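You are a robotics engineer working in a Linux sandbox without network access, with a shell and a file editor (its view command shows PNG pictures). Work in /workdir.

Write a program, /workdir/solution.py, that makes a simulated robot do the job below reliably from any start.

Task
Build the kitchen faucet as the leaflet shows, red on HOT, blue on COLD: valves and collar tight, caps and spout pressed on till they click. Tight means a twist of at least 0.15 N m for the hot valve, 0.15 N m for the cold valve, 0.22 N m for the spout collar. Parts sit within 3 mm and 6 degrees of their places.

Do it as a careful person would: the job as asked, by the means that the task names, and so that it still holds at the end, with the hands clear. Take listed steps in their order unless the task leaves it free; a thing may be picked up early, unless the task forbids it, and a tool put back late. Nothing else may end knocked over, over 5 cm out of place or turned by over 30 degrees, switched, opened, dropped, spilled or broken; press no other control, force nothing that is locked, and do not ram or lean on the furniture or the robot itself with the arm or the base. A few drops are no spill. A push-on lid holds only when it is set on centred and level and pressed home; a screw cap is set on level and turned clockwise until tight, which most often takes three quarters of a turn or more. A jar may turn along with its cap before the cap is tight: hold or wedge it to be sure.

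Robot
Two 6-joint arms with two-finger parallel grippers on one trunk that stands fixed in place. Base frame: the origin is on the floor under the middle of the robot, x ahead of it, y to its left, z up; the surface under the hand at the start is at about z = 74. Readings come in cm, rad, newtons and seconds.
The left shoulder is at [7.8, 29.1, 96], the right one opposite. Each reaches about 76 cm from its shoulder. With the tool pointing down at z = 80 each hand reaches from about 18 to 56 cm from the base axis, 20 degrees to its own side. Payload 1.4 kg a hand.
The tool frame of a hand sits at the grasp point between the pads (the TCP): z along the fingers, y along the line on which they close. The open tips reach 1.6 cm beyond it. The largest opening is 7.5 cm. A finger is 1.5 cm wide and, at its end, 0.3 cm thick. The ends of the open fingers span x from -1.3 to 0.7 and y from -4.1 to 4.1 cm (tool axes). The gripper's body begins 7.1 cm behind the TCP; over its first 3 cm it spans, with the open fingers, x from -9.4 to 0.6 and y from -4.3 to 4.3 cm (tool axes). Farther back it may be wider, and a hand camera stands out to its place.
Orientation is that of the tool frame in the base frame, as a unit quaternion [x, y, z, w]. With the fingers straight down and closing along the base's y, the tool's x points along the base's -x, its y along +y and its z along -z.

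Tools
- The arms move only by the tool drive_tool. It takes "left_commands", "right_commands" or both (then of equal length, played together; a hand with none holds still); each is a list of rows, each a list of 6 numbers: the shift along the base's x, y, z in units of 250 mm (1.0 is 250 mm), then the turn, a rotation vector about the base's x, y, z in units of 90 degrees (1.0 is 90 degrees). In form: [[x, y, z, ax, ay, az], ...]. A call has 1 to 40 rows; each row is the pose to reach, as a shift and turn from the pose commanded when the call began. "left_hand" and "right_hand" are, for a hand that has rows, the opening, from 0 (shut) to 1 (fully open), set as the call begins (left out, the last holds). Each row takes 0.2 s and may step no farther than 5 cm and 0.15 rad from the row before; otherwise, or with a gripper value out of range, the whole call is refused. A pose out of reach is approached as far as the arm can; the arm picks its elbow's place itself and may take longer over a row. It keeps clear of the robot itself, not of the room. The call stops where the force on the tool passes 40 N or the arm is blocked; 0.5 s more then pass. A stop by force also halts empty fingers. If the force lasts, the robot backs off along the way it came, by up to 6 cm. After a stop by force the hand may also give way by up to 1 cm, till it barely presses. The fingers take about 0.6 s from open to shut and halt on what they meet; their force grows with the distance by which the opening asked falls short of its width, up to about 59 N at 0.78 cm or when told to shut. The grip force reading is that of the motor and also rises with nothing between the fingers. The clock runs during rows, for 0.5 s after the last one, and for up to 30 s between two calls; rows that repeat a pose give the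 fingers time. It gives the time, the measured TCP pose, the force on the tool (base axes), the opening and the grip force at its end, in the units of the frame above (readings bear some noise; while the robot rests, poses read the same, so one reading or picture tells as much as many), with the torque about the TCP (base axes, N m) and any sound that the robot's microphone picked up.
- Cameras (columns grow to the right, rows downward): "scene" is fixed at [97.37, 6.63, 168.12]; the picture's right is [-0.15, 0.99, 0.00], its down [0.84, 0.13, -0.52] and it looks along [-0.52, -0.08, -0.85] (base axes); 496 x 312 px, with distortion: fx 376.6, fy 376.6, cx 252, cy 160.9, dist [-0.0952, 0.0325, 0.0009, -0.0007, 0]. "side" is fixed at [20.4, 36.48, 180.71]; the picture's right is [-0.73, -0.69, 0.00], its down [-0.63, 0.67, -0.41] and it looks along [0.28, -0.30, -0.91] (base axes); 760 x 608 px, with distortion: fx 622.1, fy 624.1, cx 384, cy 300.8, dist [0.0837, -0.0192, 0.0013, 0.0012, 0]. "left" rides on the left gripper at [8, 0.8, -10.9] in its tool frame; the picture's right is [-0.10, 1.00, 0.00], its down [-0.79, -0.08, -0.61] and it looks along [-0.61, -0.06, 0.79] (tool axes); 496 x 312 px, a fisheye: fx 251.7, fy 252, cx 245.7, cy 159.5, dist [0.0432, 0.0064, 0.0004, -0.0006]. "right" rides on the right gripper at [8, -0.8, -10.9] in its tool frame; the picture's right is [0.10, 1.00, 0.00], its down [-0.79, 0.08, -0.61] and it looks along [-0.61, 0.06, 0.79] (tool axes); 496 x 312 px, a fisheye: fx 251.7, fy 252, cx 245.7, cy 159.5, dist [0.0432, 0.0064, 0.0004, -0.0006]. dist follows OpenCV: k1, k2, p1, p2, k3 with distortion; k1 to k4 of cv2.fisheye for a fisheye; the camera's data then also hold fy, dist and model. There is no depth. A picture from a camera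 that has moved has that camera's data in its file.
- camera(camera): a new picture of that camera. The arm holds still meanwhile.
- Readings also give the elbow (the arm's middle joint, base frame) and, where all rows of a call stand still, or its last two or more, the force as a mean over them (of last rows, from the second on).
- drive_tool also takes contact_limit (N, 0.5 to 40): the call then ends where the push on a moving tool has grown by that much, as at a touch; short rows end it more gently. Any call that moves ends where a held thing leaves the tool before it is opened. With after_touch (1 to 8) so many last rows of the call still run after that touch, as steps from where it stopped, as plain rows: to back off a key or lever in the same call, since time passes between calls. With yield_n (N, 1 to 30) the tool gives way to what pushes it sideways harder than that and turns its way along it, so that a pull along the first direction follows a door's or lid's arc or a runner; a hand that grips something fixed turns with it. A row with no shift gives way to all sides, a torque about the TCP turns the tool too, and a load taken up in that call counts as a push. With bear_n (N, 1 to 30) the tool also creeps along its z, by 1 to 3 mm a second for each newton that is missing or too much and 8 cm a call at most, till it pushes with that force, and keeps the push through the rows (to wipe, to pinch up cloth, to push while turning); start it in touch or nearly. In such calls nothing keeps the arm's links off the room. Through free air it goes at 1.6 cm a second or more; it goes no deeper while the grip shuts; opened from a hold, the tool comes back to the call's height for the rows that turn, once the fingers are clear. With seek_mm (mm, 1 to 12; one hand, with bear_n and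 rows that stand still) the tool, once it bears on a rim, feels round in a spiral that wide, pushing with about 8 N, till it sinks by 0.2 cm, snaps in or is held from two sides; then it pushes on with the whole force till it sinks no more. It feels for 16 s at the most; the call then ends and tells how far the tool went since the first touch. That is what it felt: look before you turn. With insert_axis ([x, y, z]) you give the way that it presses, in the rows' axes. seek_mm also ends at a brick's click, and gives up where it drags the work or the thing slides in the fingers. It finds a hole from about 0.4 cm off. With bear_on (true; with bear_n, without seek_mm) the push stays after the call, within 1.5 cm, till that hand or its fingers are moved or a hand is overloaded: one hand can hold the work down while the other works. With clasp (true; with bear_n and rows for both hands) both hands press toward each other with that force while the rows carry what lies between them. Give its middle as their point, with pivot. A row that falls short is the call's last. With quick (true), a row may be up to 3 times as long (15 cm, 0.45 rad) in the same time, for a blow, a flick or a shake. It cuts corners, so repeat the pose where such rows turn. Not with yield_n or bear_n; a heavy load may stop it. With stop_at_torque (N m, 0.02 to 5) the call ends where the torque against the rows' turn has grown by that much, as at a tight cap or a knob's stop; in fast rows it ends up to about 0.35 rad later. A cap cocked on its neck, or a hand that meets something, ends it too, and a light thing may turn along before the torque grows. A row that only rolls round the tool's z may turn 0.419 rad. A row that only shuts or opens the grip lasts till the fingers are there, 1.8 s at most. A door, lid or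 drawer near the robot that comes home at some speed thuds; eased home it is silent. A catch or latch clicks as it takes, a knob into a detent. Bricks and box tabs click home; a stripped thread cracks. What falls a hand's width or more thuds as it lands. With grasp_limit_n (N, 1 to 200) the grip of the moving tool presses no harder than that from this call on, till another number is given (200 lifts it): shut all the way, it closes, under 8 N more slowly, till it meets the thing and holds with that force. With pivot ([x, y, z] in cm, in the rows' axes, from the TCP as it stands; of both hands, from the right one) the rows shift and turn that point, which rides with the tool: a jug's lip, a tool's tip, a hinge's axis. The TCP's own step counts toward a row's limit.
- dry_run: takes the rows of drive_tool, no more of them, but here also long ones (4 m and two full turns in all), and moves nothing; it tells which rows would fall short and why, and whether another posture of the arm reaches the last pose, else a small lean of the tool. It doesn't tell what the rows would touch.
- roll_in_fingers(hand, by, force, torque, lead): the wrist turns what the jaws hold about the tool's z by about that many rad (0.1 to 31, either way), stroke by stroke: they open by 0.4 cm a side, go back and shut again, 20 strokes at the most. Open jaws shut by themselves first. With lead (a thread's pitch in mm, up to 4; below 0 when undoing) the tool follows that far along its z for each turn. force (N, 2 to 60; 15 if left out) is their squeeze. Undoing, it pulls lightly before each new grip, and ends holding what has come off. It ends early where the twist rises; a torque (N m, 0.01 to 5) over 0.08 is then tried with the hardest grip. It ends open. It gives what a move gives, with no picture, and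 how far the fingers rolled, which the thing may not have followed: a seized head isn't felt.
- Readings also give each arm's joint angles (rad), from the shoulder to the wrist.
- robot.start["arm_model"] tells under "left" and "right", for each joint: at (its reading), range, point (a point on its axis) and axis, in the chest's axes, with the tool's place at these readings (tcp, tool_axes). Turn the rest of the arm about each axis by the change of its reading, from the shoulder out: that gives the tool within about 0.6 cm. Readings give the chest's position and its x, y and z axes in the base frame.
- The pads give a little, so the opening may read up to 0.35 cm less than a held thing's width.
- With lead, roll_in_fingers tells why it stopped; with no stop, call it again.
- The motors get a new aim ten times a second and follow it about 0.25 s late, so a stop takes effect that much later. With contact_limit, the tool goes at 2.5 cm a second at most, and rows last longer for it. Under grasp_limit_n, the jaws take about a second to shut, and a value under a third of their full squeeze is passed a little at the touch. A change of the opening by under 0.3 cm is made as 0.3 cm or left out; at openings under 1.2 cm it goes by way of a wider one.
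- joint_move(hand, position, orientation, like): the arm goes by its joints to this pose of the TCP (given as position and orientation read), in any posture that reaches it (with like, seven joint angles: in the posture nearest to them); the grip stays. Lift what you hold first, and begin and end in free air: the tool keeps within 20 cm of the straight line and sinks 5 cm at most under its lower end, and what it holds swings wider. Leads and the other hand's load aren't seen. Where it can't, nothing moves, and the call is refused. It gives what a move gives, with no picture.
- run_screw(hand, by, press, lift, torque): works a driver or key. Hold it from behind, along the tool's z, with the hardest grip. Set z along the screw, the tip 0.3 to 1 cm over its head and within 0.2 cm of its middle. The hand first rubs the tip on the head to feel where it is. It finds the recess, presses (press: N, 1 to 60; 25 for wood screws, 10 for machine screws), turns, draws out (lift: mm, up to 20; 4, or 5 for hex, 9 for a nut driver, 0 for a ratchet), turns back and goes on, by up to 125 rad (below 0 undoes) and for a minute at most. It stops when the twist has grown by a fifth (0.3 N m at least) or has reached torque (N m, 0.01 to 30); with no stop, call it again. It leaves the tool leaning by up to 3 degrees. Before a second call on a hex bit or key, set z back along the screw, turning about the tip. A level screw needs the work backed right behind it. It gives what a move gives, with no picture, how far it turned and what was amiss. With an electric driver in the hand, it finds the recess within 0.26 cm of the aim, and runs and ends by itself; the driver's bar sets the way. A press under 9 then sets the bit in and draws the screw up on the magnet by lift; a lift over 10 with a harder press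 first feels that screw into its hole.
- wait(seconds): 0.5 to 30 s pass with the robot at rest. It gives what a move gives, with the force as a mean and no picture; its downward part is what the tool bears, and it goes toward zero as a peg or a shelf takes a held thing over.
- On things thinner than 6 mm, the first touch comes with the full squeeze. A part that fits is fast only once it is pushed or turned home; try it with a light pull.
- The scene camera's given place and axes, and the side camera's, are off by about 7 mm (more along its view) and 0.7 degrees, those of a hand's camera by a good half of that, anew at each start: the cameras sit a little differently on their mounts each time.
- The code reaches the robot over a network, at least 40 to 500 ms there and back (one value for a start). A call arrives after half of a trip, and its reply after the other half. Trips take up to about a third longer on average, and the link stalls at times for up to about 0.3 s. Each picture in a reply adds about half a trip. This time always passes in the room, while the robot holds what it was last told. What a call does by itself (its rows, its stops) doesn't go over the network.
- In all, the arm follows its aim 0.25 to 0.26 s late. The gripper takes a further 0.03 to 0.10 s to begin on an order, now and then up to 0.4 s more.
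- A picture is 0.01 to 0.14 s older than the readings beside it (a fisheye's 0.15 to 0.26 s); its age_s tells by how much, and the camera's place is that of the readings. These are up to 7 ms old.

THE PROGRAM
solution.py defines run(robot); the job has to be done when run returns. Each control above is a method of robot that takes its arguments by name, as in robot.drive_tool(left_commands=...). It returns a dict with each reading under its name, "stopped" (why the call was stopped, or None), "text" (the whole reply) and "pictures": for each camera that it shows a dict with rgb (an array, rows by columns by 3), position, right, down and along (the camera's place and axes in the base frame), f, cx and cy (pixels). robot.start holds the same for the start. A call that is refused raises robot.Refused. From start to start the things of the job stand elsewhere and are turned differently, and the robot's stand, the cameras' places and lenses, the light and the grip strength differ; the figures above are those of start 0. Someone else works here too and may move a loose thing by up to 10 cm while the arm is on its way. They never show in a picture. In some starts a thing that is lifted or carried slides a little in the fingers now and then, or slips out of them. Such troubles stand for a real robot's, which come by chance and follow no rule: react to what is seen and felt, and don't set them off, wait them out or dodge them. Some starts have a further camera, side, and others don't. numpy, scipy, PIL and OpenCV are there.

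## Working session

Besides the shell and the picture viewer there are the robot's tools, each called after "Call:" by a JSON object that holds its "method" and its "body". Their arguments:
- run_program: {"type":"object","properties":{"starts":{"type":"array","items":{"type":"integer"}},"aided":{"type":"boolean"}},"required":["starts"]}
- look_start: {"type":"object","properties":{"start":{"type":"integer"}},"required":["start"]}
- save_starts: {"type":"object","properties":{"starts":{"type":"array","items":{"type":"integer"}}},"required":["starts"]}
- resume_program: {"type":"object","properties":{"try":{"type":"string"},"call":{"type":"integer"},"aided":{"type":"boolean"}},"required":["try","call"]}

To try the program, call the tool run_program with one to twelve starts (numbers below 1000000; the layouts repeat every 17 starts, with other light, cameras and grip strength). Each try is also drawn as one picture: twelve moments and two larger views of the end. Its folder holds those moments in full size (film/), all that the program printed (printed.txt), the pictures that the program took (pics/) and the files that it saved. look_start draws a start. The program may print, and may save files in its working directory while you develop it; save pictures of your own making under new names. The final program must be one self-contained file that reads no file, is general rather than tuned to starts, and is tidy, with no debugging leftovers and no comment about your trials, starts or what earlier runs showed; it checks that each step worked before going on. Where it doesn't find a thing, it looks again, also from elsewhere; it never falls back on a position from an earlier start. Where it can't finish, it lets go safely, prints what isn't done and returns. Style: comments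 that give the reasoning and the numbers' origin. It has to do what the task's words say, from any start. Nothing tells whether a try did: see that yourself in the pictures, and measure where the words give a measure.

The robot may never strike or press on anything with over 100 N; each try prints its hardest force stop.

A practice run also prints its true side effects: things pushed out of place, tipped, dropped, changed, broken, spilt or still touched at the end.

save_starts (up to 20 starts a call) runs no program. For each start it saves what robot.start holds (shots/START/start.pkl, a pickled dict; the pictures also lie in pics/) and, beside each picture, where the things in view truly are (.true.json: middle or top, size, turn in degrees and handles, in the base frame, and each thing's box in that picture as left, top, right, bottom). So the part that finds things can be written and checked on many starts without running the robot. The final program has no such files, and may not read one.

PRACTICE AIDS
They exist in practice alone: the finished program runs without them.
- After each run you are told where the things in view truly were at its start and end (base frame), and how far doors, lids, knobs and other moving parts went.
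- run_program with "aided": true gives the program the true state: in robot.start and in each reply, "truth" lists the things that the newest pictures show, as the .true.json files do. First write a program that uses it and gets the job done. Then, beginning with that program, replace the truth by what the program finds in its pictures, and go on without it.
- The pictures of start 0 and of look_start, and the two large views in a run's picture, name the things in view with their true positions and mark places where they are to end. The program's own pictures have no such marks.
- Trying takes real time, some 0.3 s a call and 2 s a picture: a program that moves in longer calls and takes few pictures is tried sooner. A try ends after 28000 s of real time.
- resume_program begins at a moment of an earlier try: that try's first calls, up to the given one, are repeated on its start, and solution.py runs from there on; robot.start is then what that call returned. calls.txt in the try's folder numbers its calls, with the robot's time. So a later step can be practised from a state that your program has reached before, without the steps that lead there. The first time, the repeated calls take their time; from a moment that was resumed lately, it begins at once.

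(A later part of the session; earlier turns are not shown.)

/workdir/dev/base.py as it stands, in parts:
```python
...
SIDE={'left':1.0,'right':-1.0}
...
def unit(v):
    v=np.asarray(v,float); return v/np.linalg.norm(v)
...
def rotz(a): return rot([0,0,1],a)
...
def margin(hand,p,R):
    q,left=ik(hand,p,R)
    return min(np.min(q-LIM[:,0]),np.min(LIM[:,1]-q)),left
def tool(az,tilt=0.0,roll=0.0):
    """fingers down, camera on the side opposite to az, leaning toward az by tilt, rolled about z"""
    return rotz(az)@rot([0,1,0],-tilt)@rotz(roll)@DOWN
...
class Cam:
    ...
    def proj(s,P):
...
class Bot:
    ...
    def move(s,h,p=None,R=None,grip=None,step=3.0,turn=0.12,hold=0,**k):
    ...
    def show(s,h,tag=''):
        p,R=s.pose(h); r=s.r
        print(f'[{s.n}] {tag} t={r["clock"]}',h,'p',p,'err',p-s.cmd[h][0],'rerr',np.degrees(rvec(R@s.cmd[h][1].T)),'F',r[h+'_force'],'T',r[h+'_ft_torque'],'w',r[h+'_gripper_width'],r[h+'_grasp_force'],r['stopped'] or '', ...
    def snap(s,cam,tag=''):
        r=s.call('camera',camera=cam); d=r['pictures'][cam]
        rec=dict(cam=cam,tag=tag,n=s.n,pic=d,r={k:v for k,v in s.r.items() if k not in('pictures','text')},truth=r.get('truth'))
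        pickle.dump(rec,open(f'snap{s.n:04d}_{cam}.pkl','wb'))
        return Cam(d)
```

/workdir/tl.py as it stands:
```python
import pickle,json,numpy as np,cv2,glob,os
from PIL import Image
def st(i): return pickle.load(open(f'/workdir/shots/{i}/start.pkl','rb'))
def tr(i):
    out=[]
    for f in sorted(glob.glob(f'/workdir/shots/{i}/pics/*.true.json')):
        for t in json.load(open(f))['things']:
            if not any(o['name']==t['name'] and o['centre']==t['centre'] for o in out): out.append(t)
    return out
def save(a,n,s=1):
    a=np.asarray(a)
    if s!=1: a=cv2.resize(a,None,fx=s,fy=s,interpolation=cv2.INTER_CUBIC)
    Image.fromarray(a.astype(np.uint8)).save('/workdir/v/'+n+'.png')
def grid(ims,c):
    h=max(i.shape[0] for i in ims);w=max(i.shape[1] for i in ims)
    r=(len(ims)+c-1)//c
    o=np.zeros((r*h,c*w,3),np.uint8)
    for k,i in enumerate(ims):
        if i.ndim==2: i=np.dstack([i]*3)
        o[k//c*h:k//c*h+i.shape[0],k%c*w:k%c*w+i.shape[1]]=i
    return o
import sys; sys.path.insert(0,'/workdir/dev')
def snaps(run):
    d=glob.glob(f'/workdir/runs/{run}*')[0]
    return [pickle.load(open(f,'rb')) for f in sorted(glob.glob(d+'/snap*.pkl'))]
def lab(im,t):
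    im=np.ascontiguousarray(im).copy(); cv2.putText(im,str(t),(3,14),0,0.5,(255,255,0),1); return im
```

View /workdir/v/g1.png

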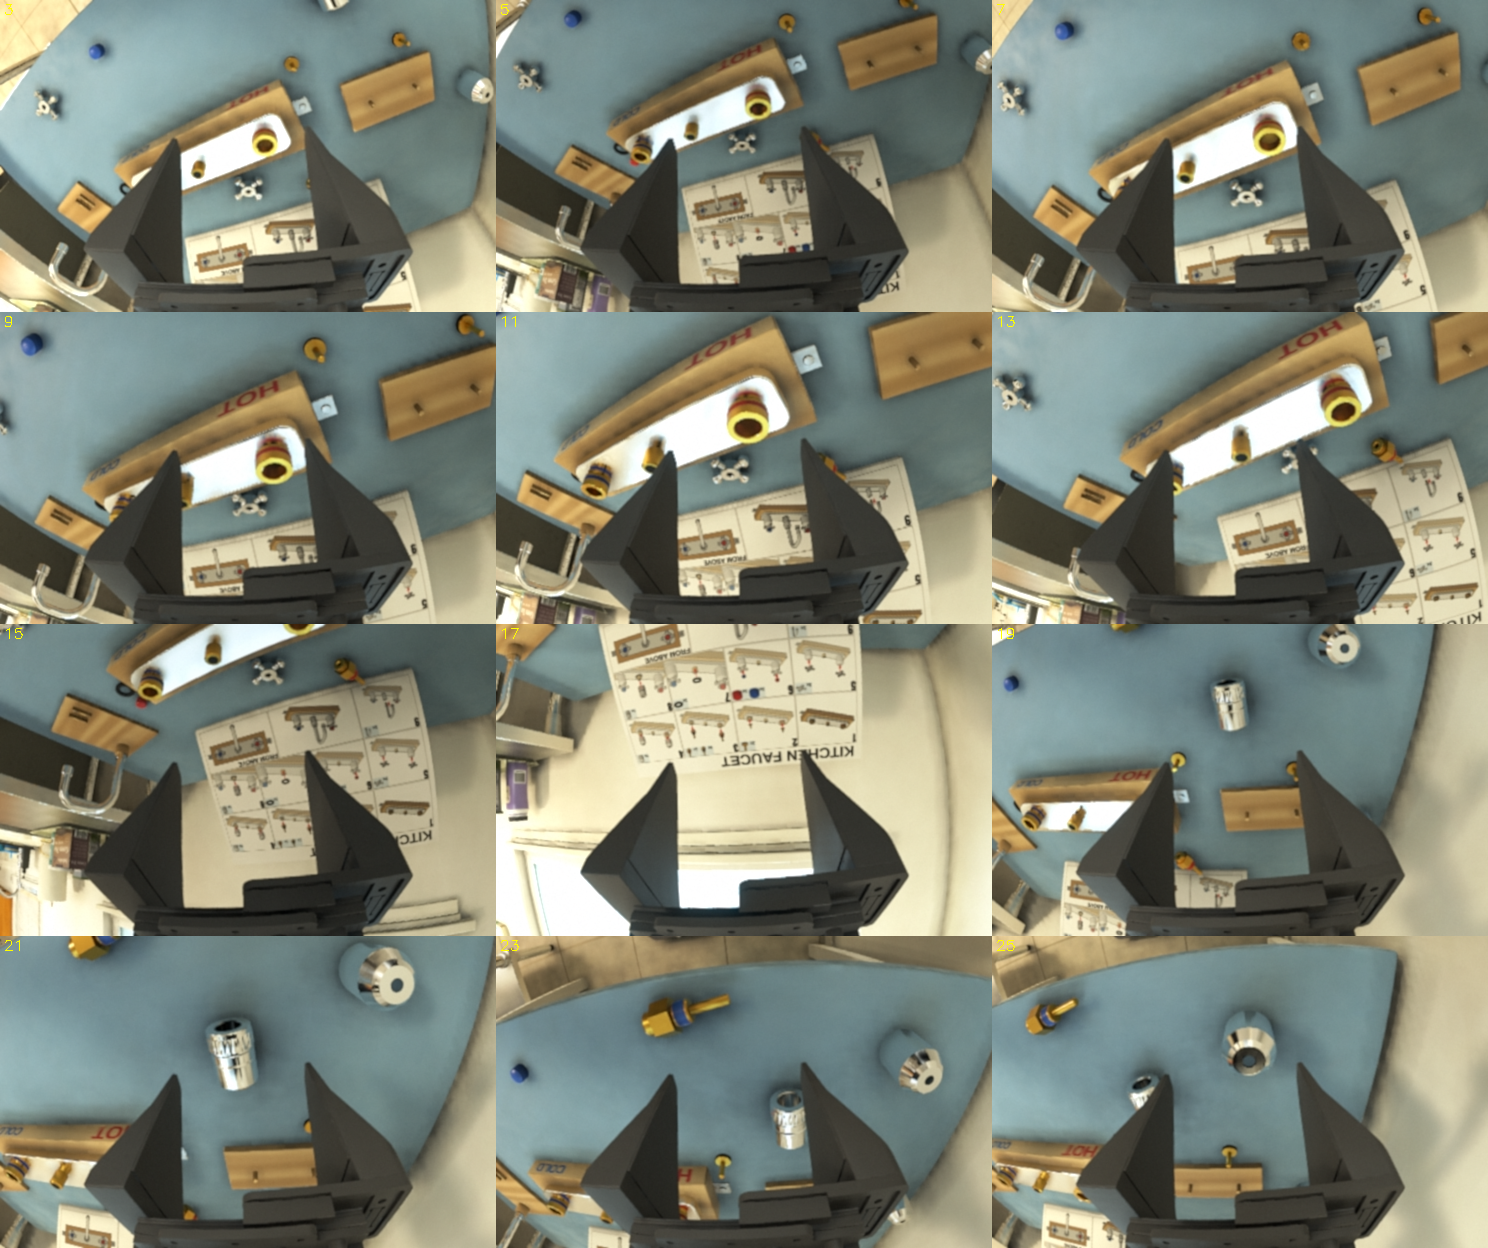

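View /workdir/v/g2.png

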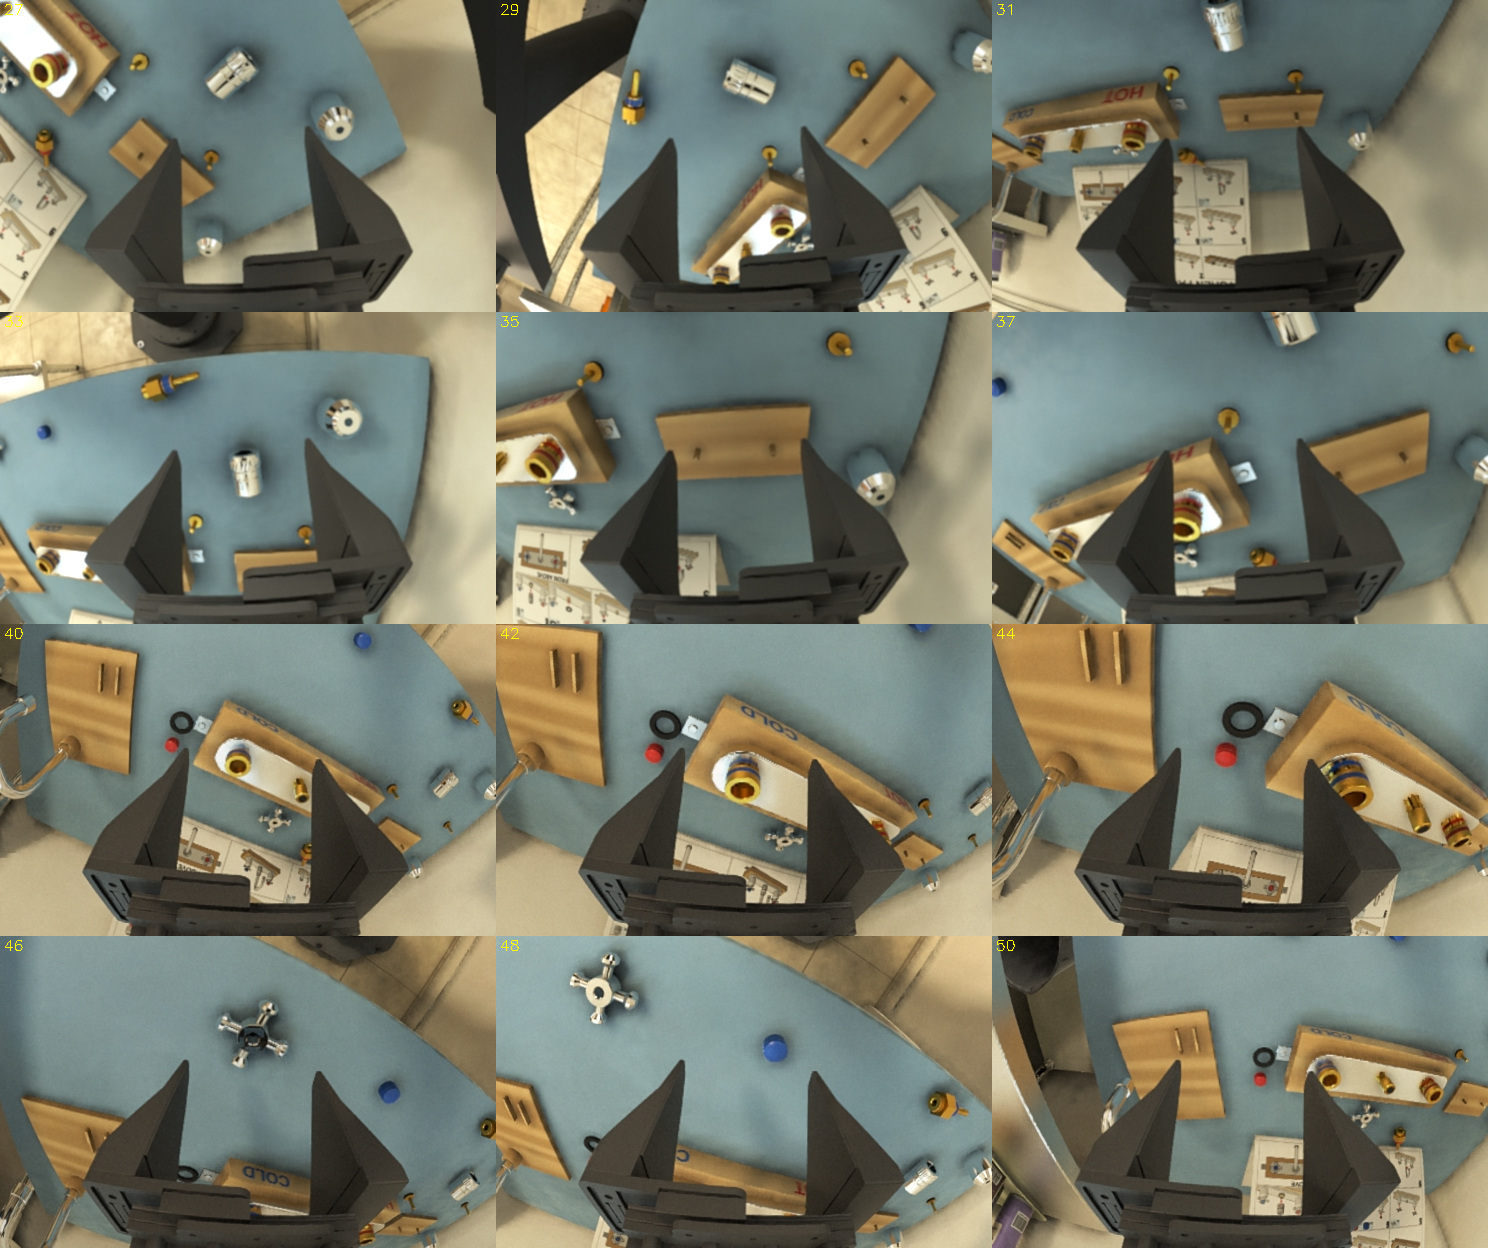

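```bash
cd /workdir; cat >> tl.py <<'E'
from base import *
def draw(im,cam,P,s,col=(255,0,255),line=False):
    uv=(cam.proj(P)+0.5)*s-0.5
    if line: cv2.polylines(im,[np.round(uv*16).astype(np.int32)],False,col,1,cv2.LINE_AA,4)
    else:
        for u in uv.reshape(-1,2): cv2.circle(im,tuple(np.round(u*16).astype(int).tolist()),24,col,-1,cv2.LINE_AA,4)
def big(im,s): return cv2.resize(im,None,fx=s,fy=s,interpolation=cv2.INTER_CUBIC)
def circ(c,r,n=40): 
    a=np.linspace(0,2*np.pi,n); return np.array(c)+r*np.c_[np.cos(a),np.sin(a),0*a]
E
python3 -c "
from tl import *
S=snaps('004')
o=[]
for s in S:
  if s['n'] in (3,13,27,29,40,50):
    c=Cam(s['pic']); im=big(c.rgb,1.5)
    for t in s['truth']:
        if 'board' in t['name']:
            a,b=t['size'][:2]; P=np.array([[-a,-b,0],[a,-b,0],[a,b,0],[-a,b,0],[-a,-b,0]])/2@rotz(np.radians(t['yaw'])).T+[*t['centre'][:2],75]
            draw(im,c,P,1.5)
        else: draw(im,c,np.array(t['centre']),1.5)
    o.append(im)
save(grid(o,2),'g1')
"
```

```text
(no output)
```

View /workdir/v/g1.png

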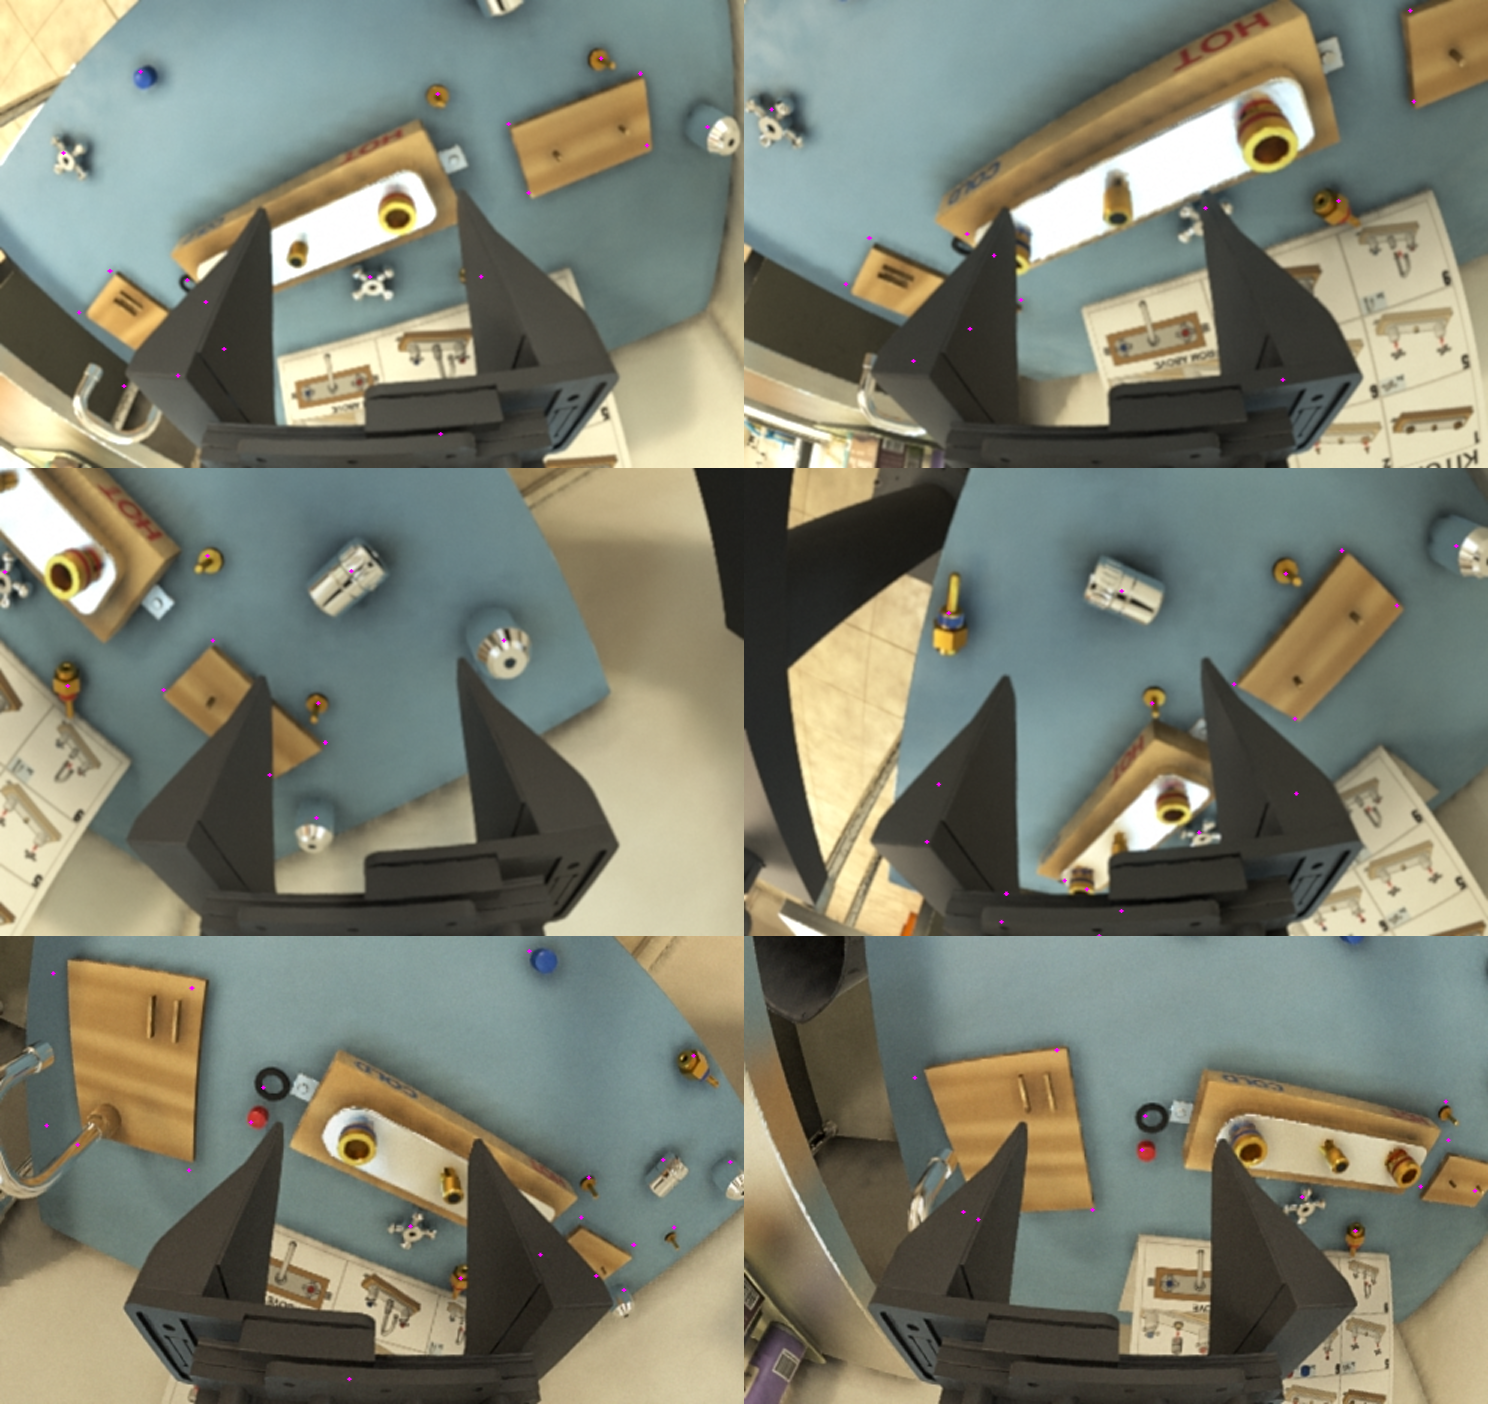

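```bash
cd /workdir; python3 -c "
from tl import *
S={s['n']:s['pic']['rgb'] for s in snaps('004')}
def cr(n,x,y,h=45): 
    im=cv2.copyMakeBorder(S[n],h,h,h,h,0); return big(im[y:y+2*h,x:x+2*h],4)
save(grid([cr(11,252,105),cr(11,158,145),cr(13,248,130),cr(21,233,117),cr(21,380,40),cr(25,256,107),cr(23,190,80),cr(23,292,180),cr(46,252,98),cr(48,108,55),cr(48,280,110),cr(44,245,110),cr(42,245,150),cr(37,236,110),cr(27,232,72),cr(44,68,148)],4),'g1')
"
```

```text
(no output)
```

View /workdir/v/g1.png

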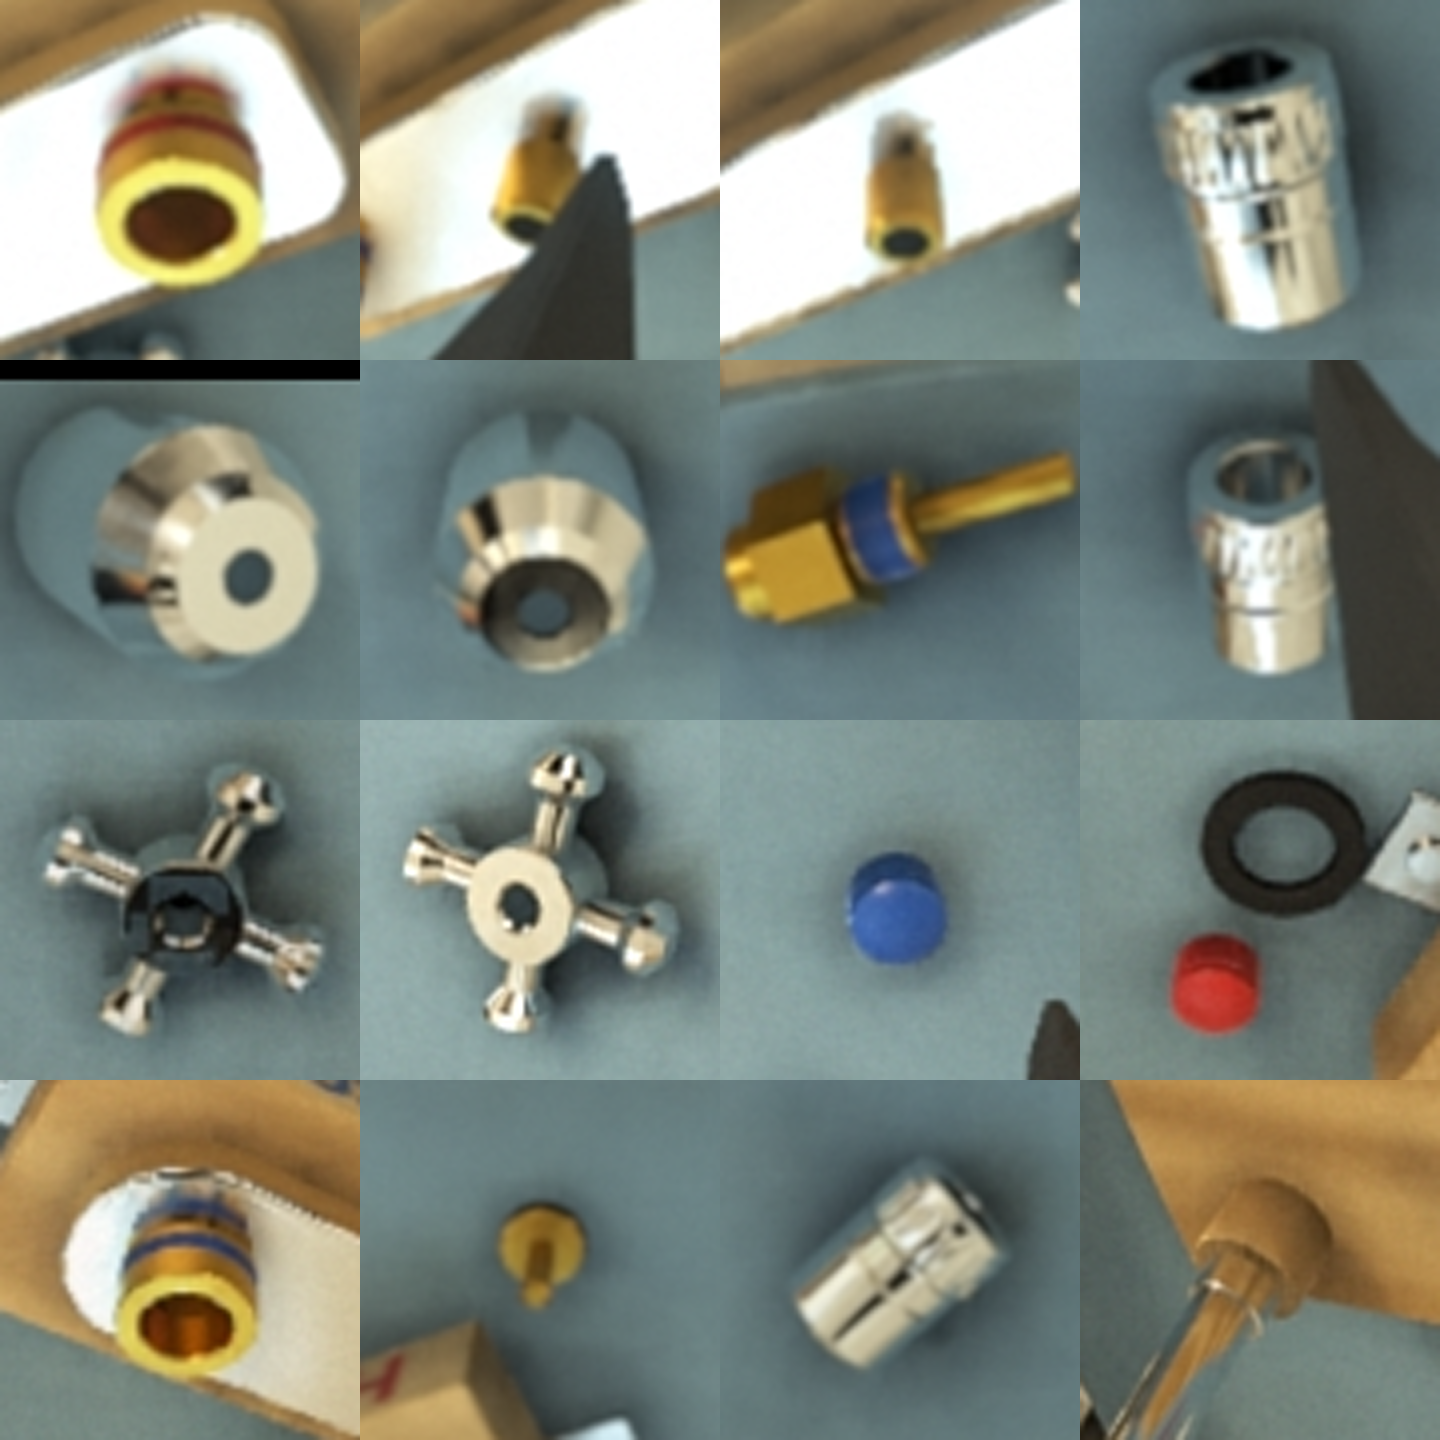

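```bash
cd /workdir; cat > dev/e2.py <<'E'
def run(robot):
    b=Bot(robot)
    T={t['name']:t for t in b.truth}
    print(T.get('faucet leaflet'))
    b.move('right',[28,-30,102],tool(0.1))
    h='left'
    # leaflet of start 8: bottom edge x~55.5, leaning back
    for (x,y,z,az,tilt,roll) in [(58,30,86,0,.8,0),(57,19,86,0,.8,0),(56,8,86,-.1,.8,0),(63,9,93,-.1,.85,0),(63,19,93,0,.85,0),(64,30,93,0,.85,0),(67,24,100,0,.85,0),(67,12,100,0,.85,0),(50,24,100,0,.4,0)]:
        R=tool(az,tilt,roll)
        print(margin(h,[x,y,z],R))
        b.move(h,[x,y,z],R,hold=2); b.show(h); b.snap(h)
    rng=np.random.default_rng(0)
    for h in SIDE:
        s=SIDE[h]
        for i in range(22):
            while 1:
                az=rng.uniform(-.5,.2)*s; R=tool(az,rng.uniform(-.3,.45),rng.uniform(-.3,.3) if i<14 else rng.uniform(-1.6,1.6))
                p=np.array([rng.uniform(30,45),8+s*rng.uniform(-3,14),rng.uniform(86,96)])
                m=margin(h,p,R)
                if m[0]>.1 and m[1]>1.5: break
            b.move(h,p,R,hold=2); b.show(h); b.snap(h)
        b.move(h,[28,30*s,102],tool(0))
    b.snap('scene');b.snap('side')
E
cat dev/base.py dev/e2.py > solution.py
```

```text
(no output)
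```

Call:
{"method": "run_program", "body": {"starts": [8], "aided": true}}

```text
start 8: the program ran to its end; ended at 140 s after 111 calls; force stops 0; side effects: none; picture: runs/005_start8/film.png
truly, at the start (base frame, cm): jumper washer middle [18.7, 13.6, 75.4], turned -109.0 degrees; valve shroud middle [24.8, 47.0, 76.6], turned 26.0 degrees; cross handle middle [25.3, -31.0, 74.8], turned -173.0 degrees; jumper washer middle [23.4, 30.3, 75.4], turned -149.0 degrees; valve shroud middle [25.1, 18.7, 76.6], turned 65.0 degrees; cross handle middle [21.3, -9.8, 74.8], turned -75.0 degrees; spout seal middle [25.7, -7.0, 74.2], turned -61.0 degrees; hot valve middle [49.5, 36.1, 75.3], turned -97.0 degrees; hot index cap middle [24.4, 1.5, 74.8], turned 110.0 degrees; cold valve middle [42.0, 44.6, 75.3], turned 12.0 degrees; cold index cap middle [21.1, 39.2, 74.8], turned -131.0 degrees; spout collar middle [30.3, 8.2, 75.7], turned -168.0 degrees; swan neck spout middle [47.4, -27.2, 83.5], turned -91.0 degrees; valve board middle [41.5, 34.0, 75.2], turned -90.0 degrees; spout board middle [46.6, -24.2, 75.6], turned -91.0 degrees; faucet leaflet middle [65.2, 18.0, 87.3], turned -93.0 degrees
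truly, at the end (base frame, cm): jumper washer middle [18.7, 13.6, 75.4], turned -109.0 degrees; valve shroud middle [24.8, 47.0, 76.6], turned 26.0 degrees; cross handle middle [25.3, -31.0, 74.8], turned -173.0 degrees; jumper washer middle [23.4, 30.3, 75.4], turned -149.0 degrees; valve shroud middle [25.1, 18.7, 76.6], turned 65.0 degrees; cross handle middle [21.3, -9.8, 74.8], turned -75.0 degrees; spout seal middle [25.7, -7.0, 74.2], turned -61.0 degrees; hot valve middle [49.5, 36.1, 75.3], turned -97.0 degrees; hot index cap middle [24.4, 1.5, 74.8], turned 110.0 degrees; cold valve middle [42.0, 44.6, 75.3], turned 12.0 degrees; cold index cap middle [21.1, 39.2, 74.8], turned -131.0 degrees; spout collar middle [30.3, 8.2, 75.7], turned -168.0 degrees; swan neck spout middle [47.4, -27.2, 83.5], turned -91.0 degrees; valve board middle [41.5, 34.0, 75.2], turned -90.0 degrees; spout board middle [46.6, -24.2, 75.6], turned -91.0 degrees; faucet leaflet middle [65.2, 18.0, 87.3], turned -93.0 degrees
] F [1.1, 1.0, 0.3] T [-0.03, 0.01, -0.01] w 7.51 0.1  
[75]  t=96.4 right p [31.16  2.5  93.44] err [ 0.08 -0.   -0.  ] rerr [ 0.2  -0.38 -0.32] F [-0.8, -0.7, -0.2] T [-0.02, 0.0, -0.02] w 7.51 0.2  
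[77]  t=98.6 right p [41.73 -4.44 87.42] err [0.24 0.12 0.15] rerr [ 0.01 -0.38 -0.11] F [-2.3, -1.8, -0.2] T [0.02, -0.03, 0.03] w 7.51 0.1  
[79]  t=100.7 right p [37.06 -2.72 92.  ] err [-0.16  0.11 -0.03] rerr [ 0.13  0.59 -0.27] F [0.5, 1.6, -0.2] T [0.02, 0.06, -0.01] w 7.51 0.0  
[81]  t=103.4 right p [42.59  4.54 89.34] err [0.07 0.03 0.08] rerr [ 0.19 -0.24  0.2 ] F [-0.2, -1.3, 0.5] T [0.03, -0.02, 0.01] w 7.51 0.1  
[83]  t=105.3 right p [36.32 -3.82 86.64] err [-0.02  0.1  -0.23] rerr [-0.32  0.02  0.08] F [1.1, 1.6, 0.2] T [-0.01, 0.0, 0.03] w 7.51 0.0  
[85]  t=107.3 right p [34.9  -2.51 88.08] err [ 0.07  0.03 -0.17] rerr [-0.11 -0.04 -0.21] F [0.2, 1.4, 0.0] T [0.02, 0.02, 0.02] w 7.51 0.1  
[87]  t=109.0 right p [31.72  4.01 86.  ] err [ 0.03 -0.07 -0.  ] rerr [-0.03 -0.41  0.2 ] F [-1.4, -2.0, 0.0] T [-0.02, 0.03, 0.0] w 7.51 0.1  
[89]  t=111.4 right p [40.63 -2.85 95.71] err [ 0.07  0.11 -0.11] rerr [0.13 0.31 0.49] F [0.9, 0.2, 0.4] T [0.0, -0.01, 0.05] w 7.51 0.0  
[91]  t=113.8 right p [35.22  8.15 89.96] err [-0.04  0.06  0.04] rerr [0.33 0.17 0.08] F [0.1, 1.2, 1.3] T [0.02, -0.01, 0.0] w 7.51 0.0  
[93]  t=115.7 right p [32.07 -1.54 88.74] err [ 0.16 -0.2  -0.06] rerr [-0.19 -0.08  0.17] F [0.2, 0.8, -0.7] T [-0.05, -0.03, 0.04] w 7.51 0.0  
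[95]  t=117.7 right p [37.15 -4.34 86.9 ] err [-0.12 -0.06  0.04] rerr [ 0.1   0.3  -0.25] F [0.1, 0.9, 0.1] T [0.03, -0.01, 0.0] w 7.51 0.0  
[97]  t=119.8 right p [31.12  6.81 91.89] err [ 0.01 -0.    0.15] rerr [ 0.4  -0.19  0.31] F [-1.9, -2.6, -0.1] T [0.0, 0.03, -0.02] w 7.51 0.1  
[99]  t=123.2 right p [32.23  0.9  92.8 ] err [-0.05 -0.07 -0.16] rerr [ 0.01  0.42 -0.34] F [0.5, 1.5, 0.3] T [0.0, -0.03, 0.02] w 7.51 0.0  
[101]  t=127.5 right p [33.81  9.61 86.33] err [-0.03 -0.15  0.15] rerr [-0.17 -0.41  0.32] F [-1.0, -3.1, 0.0] T [0.0, 0.0, 0.02] w 7.51 0.0  
[103]  t=129.6 right p [36.8  -3.16 92.66] err [-0.2  -0.15 -0.15] rerr [0.01 0.05 0.2 ] F [0.6, 0.9, -0.6] T [0.0, 0.02, 0.03] w 7.51 0.1  
[105]  t=132.6 right p [43.68 -2.98 87.95] err [-0.01  0.01  0.16] rerr [ 0.28 -0.22 -0.16] F [-0.4, 0.2, 0.0] T [-0.02, 0.0, -0.02] w 7.51 0.0  
[107]  t=135.9 right p [40.84 -5.69 91.66] err [ 0.09 -0.02 -0.09] rerr [-0.02 -0.09 -0.28] F [1.3, 1.2, 0.1] T [-0.02, -0.03, -0.03] w 7.51 0.0
```

```bash
cd /workdir; python3 -c "
from tl import *
S=snaps('005')
def rect(s):
    c=Cam(s['pic']); R=rotz(np.radians(-3)); u=R@[0,-1,0]; v=R@unit([19.3,0,26.5])
    a,b=np.meshgrid(np.linspace(-22,22,1320),np.linspace(17,-17,1020))
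    P=np.array([65.2,18,87.3])+a[...,None]*u+b[...,None]*v
    uv=c.proj(P).astype(np.float32); return cv2.remap(c.rgb,uv[...,0],uv[...,1],cv2.INTER_CUBIC)
save(grid([big(s['pic']['rgb'][:200,70:430][::-1,::-1],2) for s in S[:8]],2),'g1')
"
```

```text
(no output)
```

View /workdir/v/g1.png

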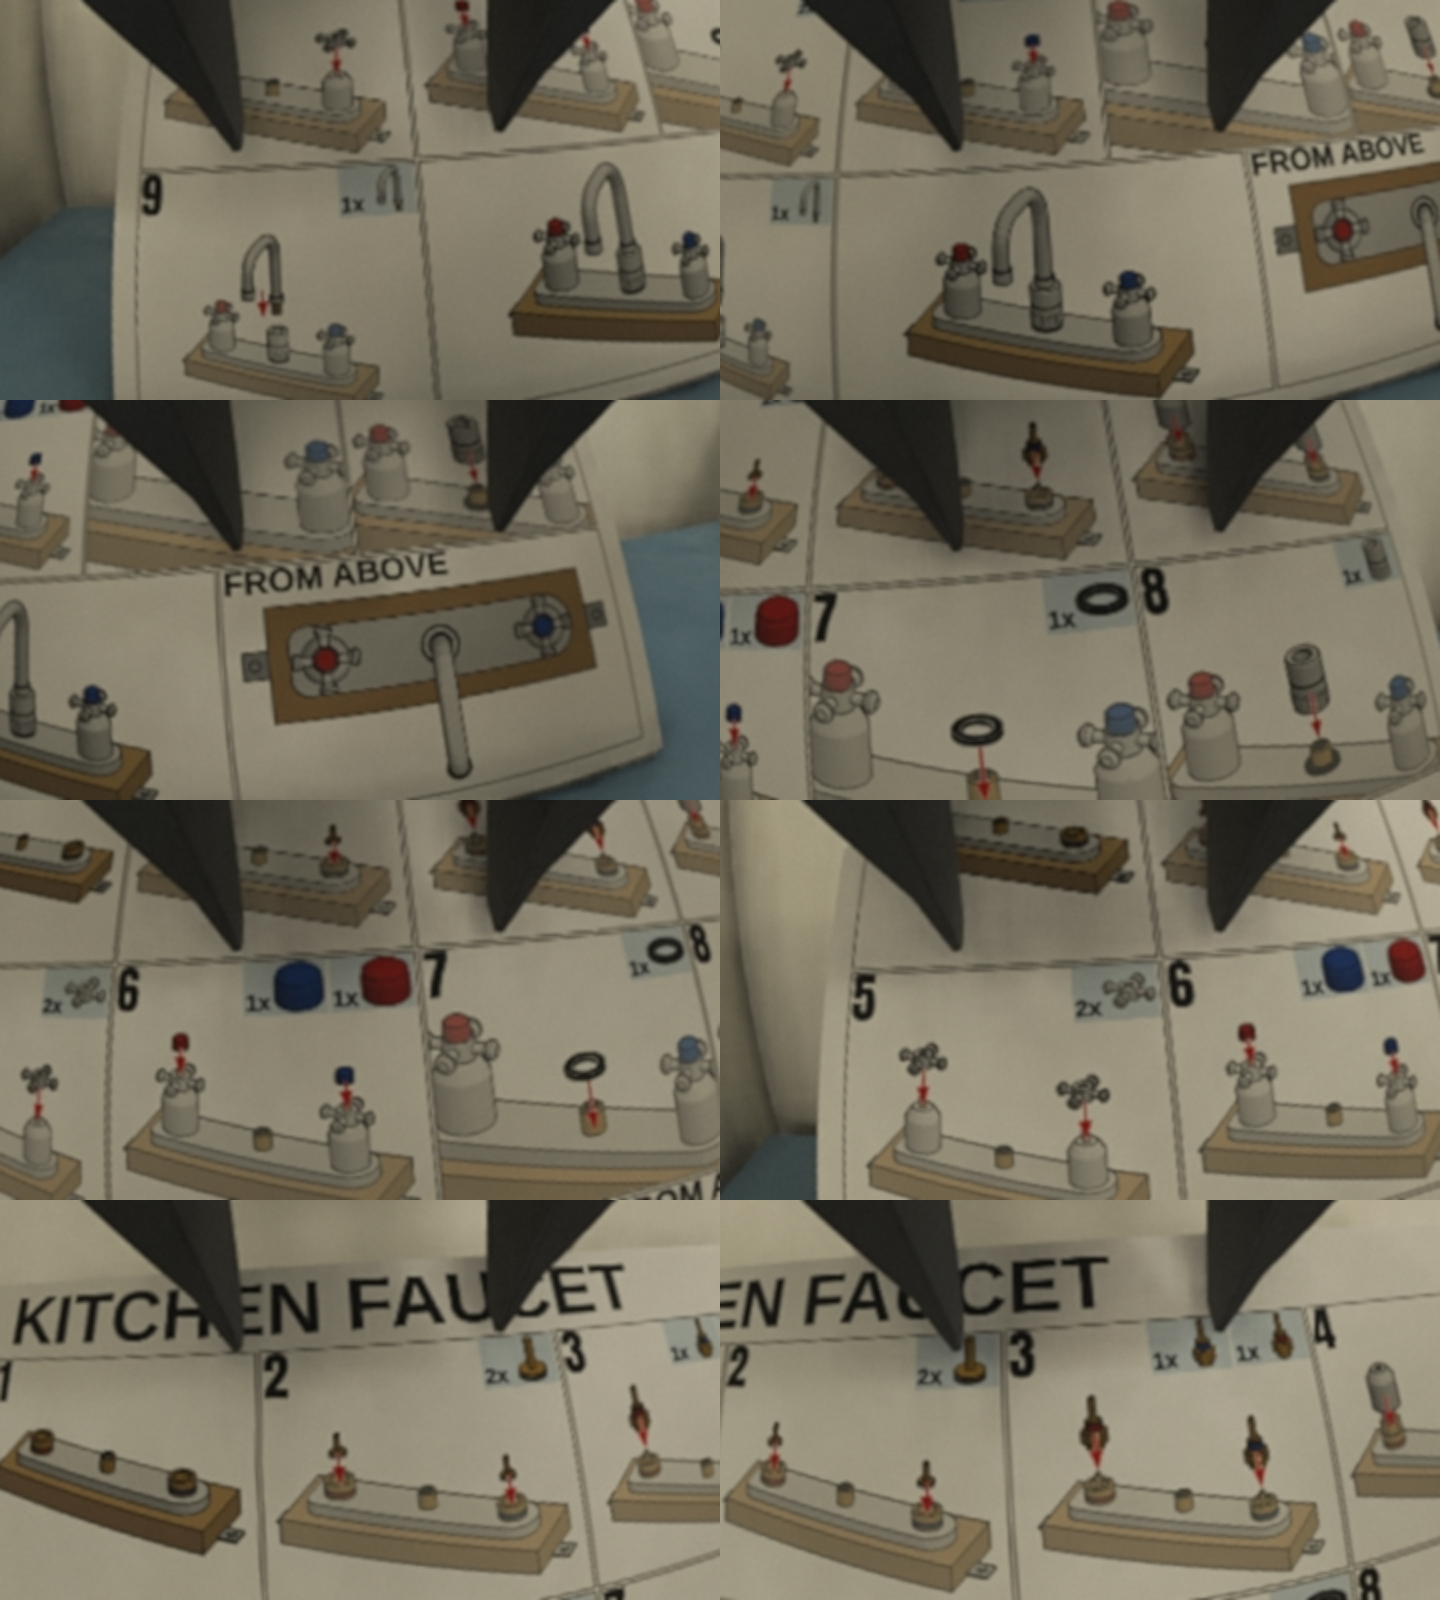

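```bash
cd /workdir; cat >> tl.py <<'E'
def ortho(c,z,x0,x1,y0,y1,k):
    y,x=np.meshgrid(np.arange(y1,y0,-1/k),np.arange(x1,x0,-1/k))
    uv=c.proj(np.dstack([x,y,0*x+z])).astype(np.float32); return cv2.remap(c.rgb,uv[...,0],uv[...,1],cv2.INTER_CUBIC)
E
python3 -c "
from tl import *
S=snaps('005')
save(grid([lab(s['pic']['rgb'],s['n']) for s in S[9:21]],3),'g1')
o=[]
for s in (S[-1],S[9],S[12]):
  for z in (77,80):
    im=ortho(Cam(s['pic']),z,30,50,-12,28,18)
    for i in range(0,720,90): im[:,i]=255
    for i in range(0,360,90): im[i]=255
    o.append(im)
save(grid(o,2),'g2')
"
```

```text
(no output)
```

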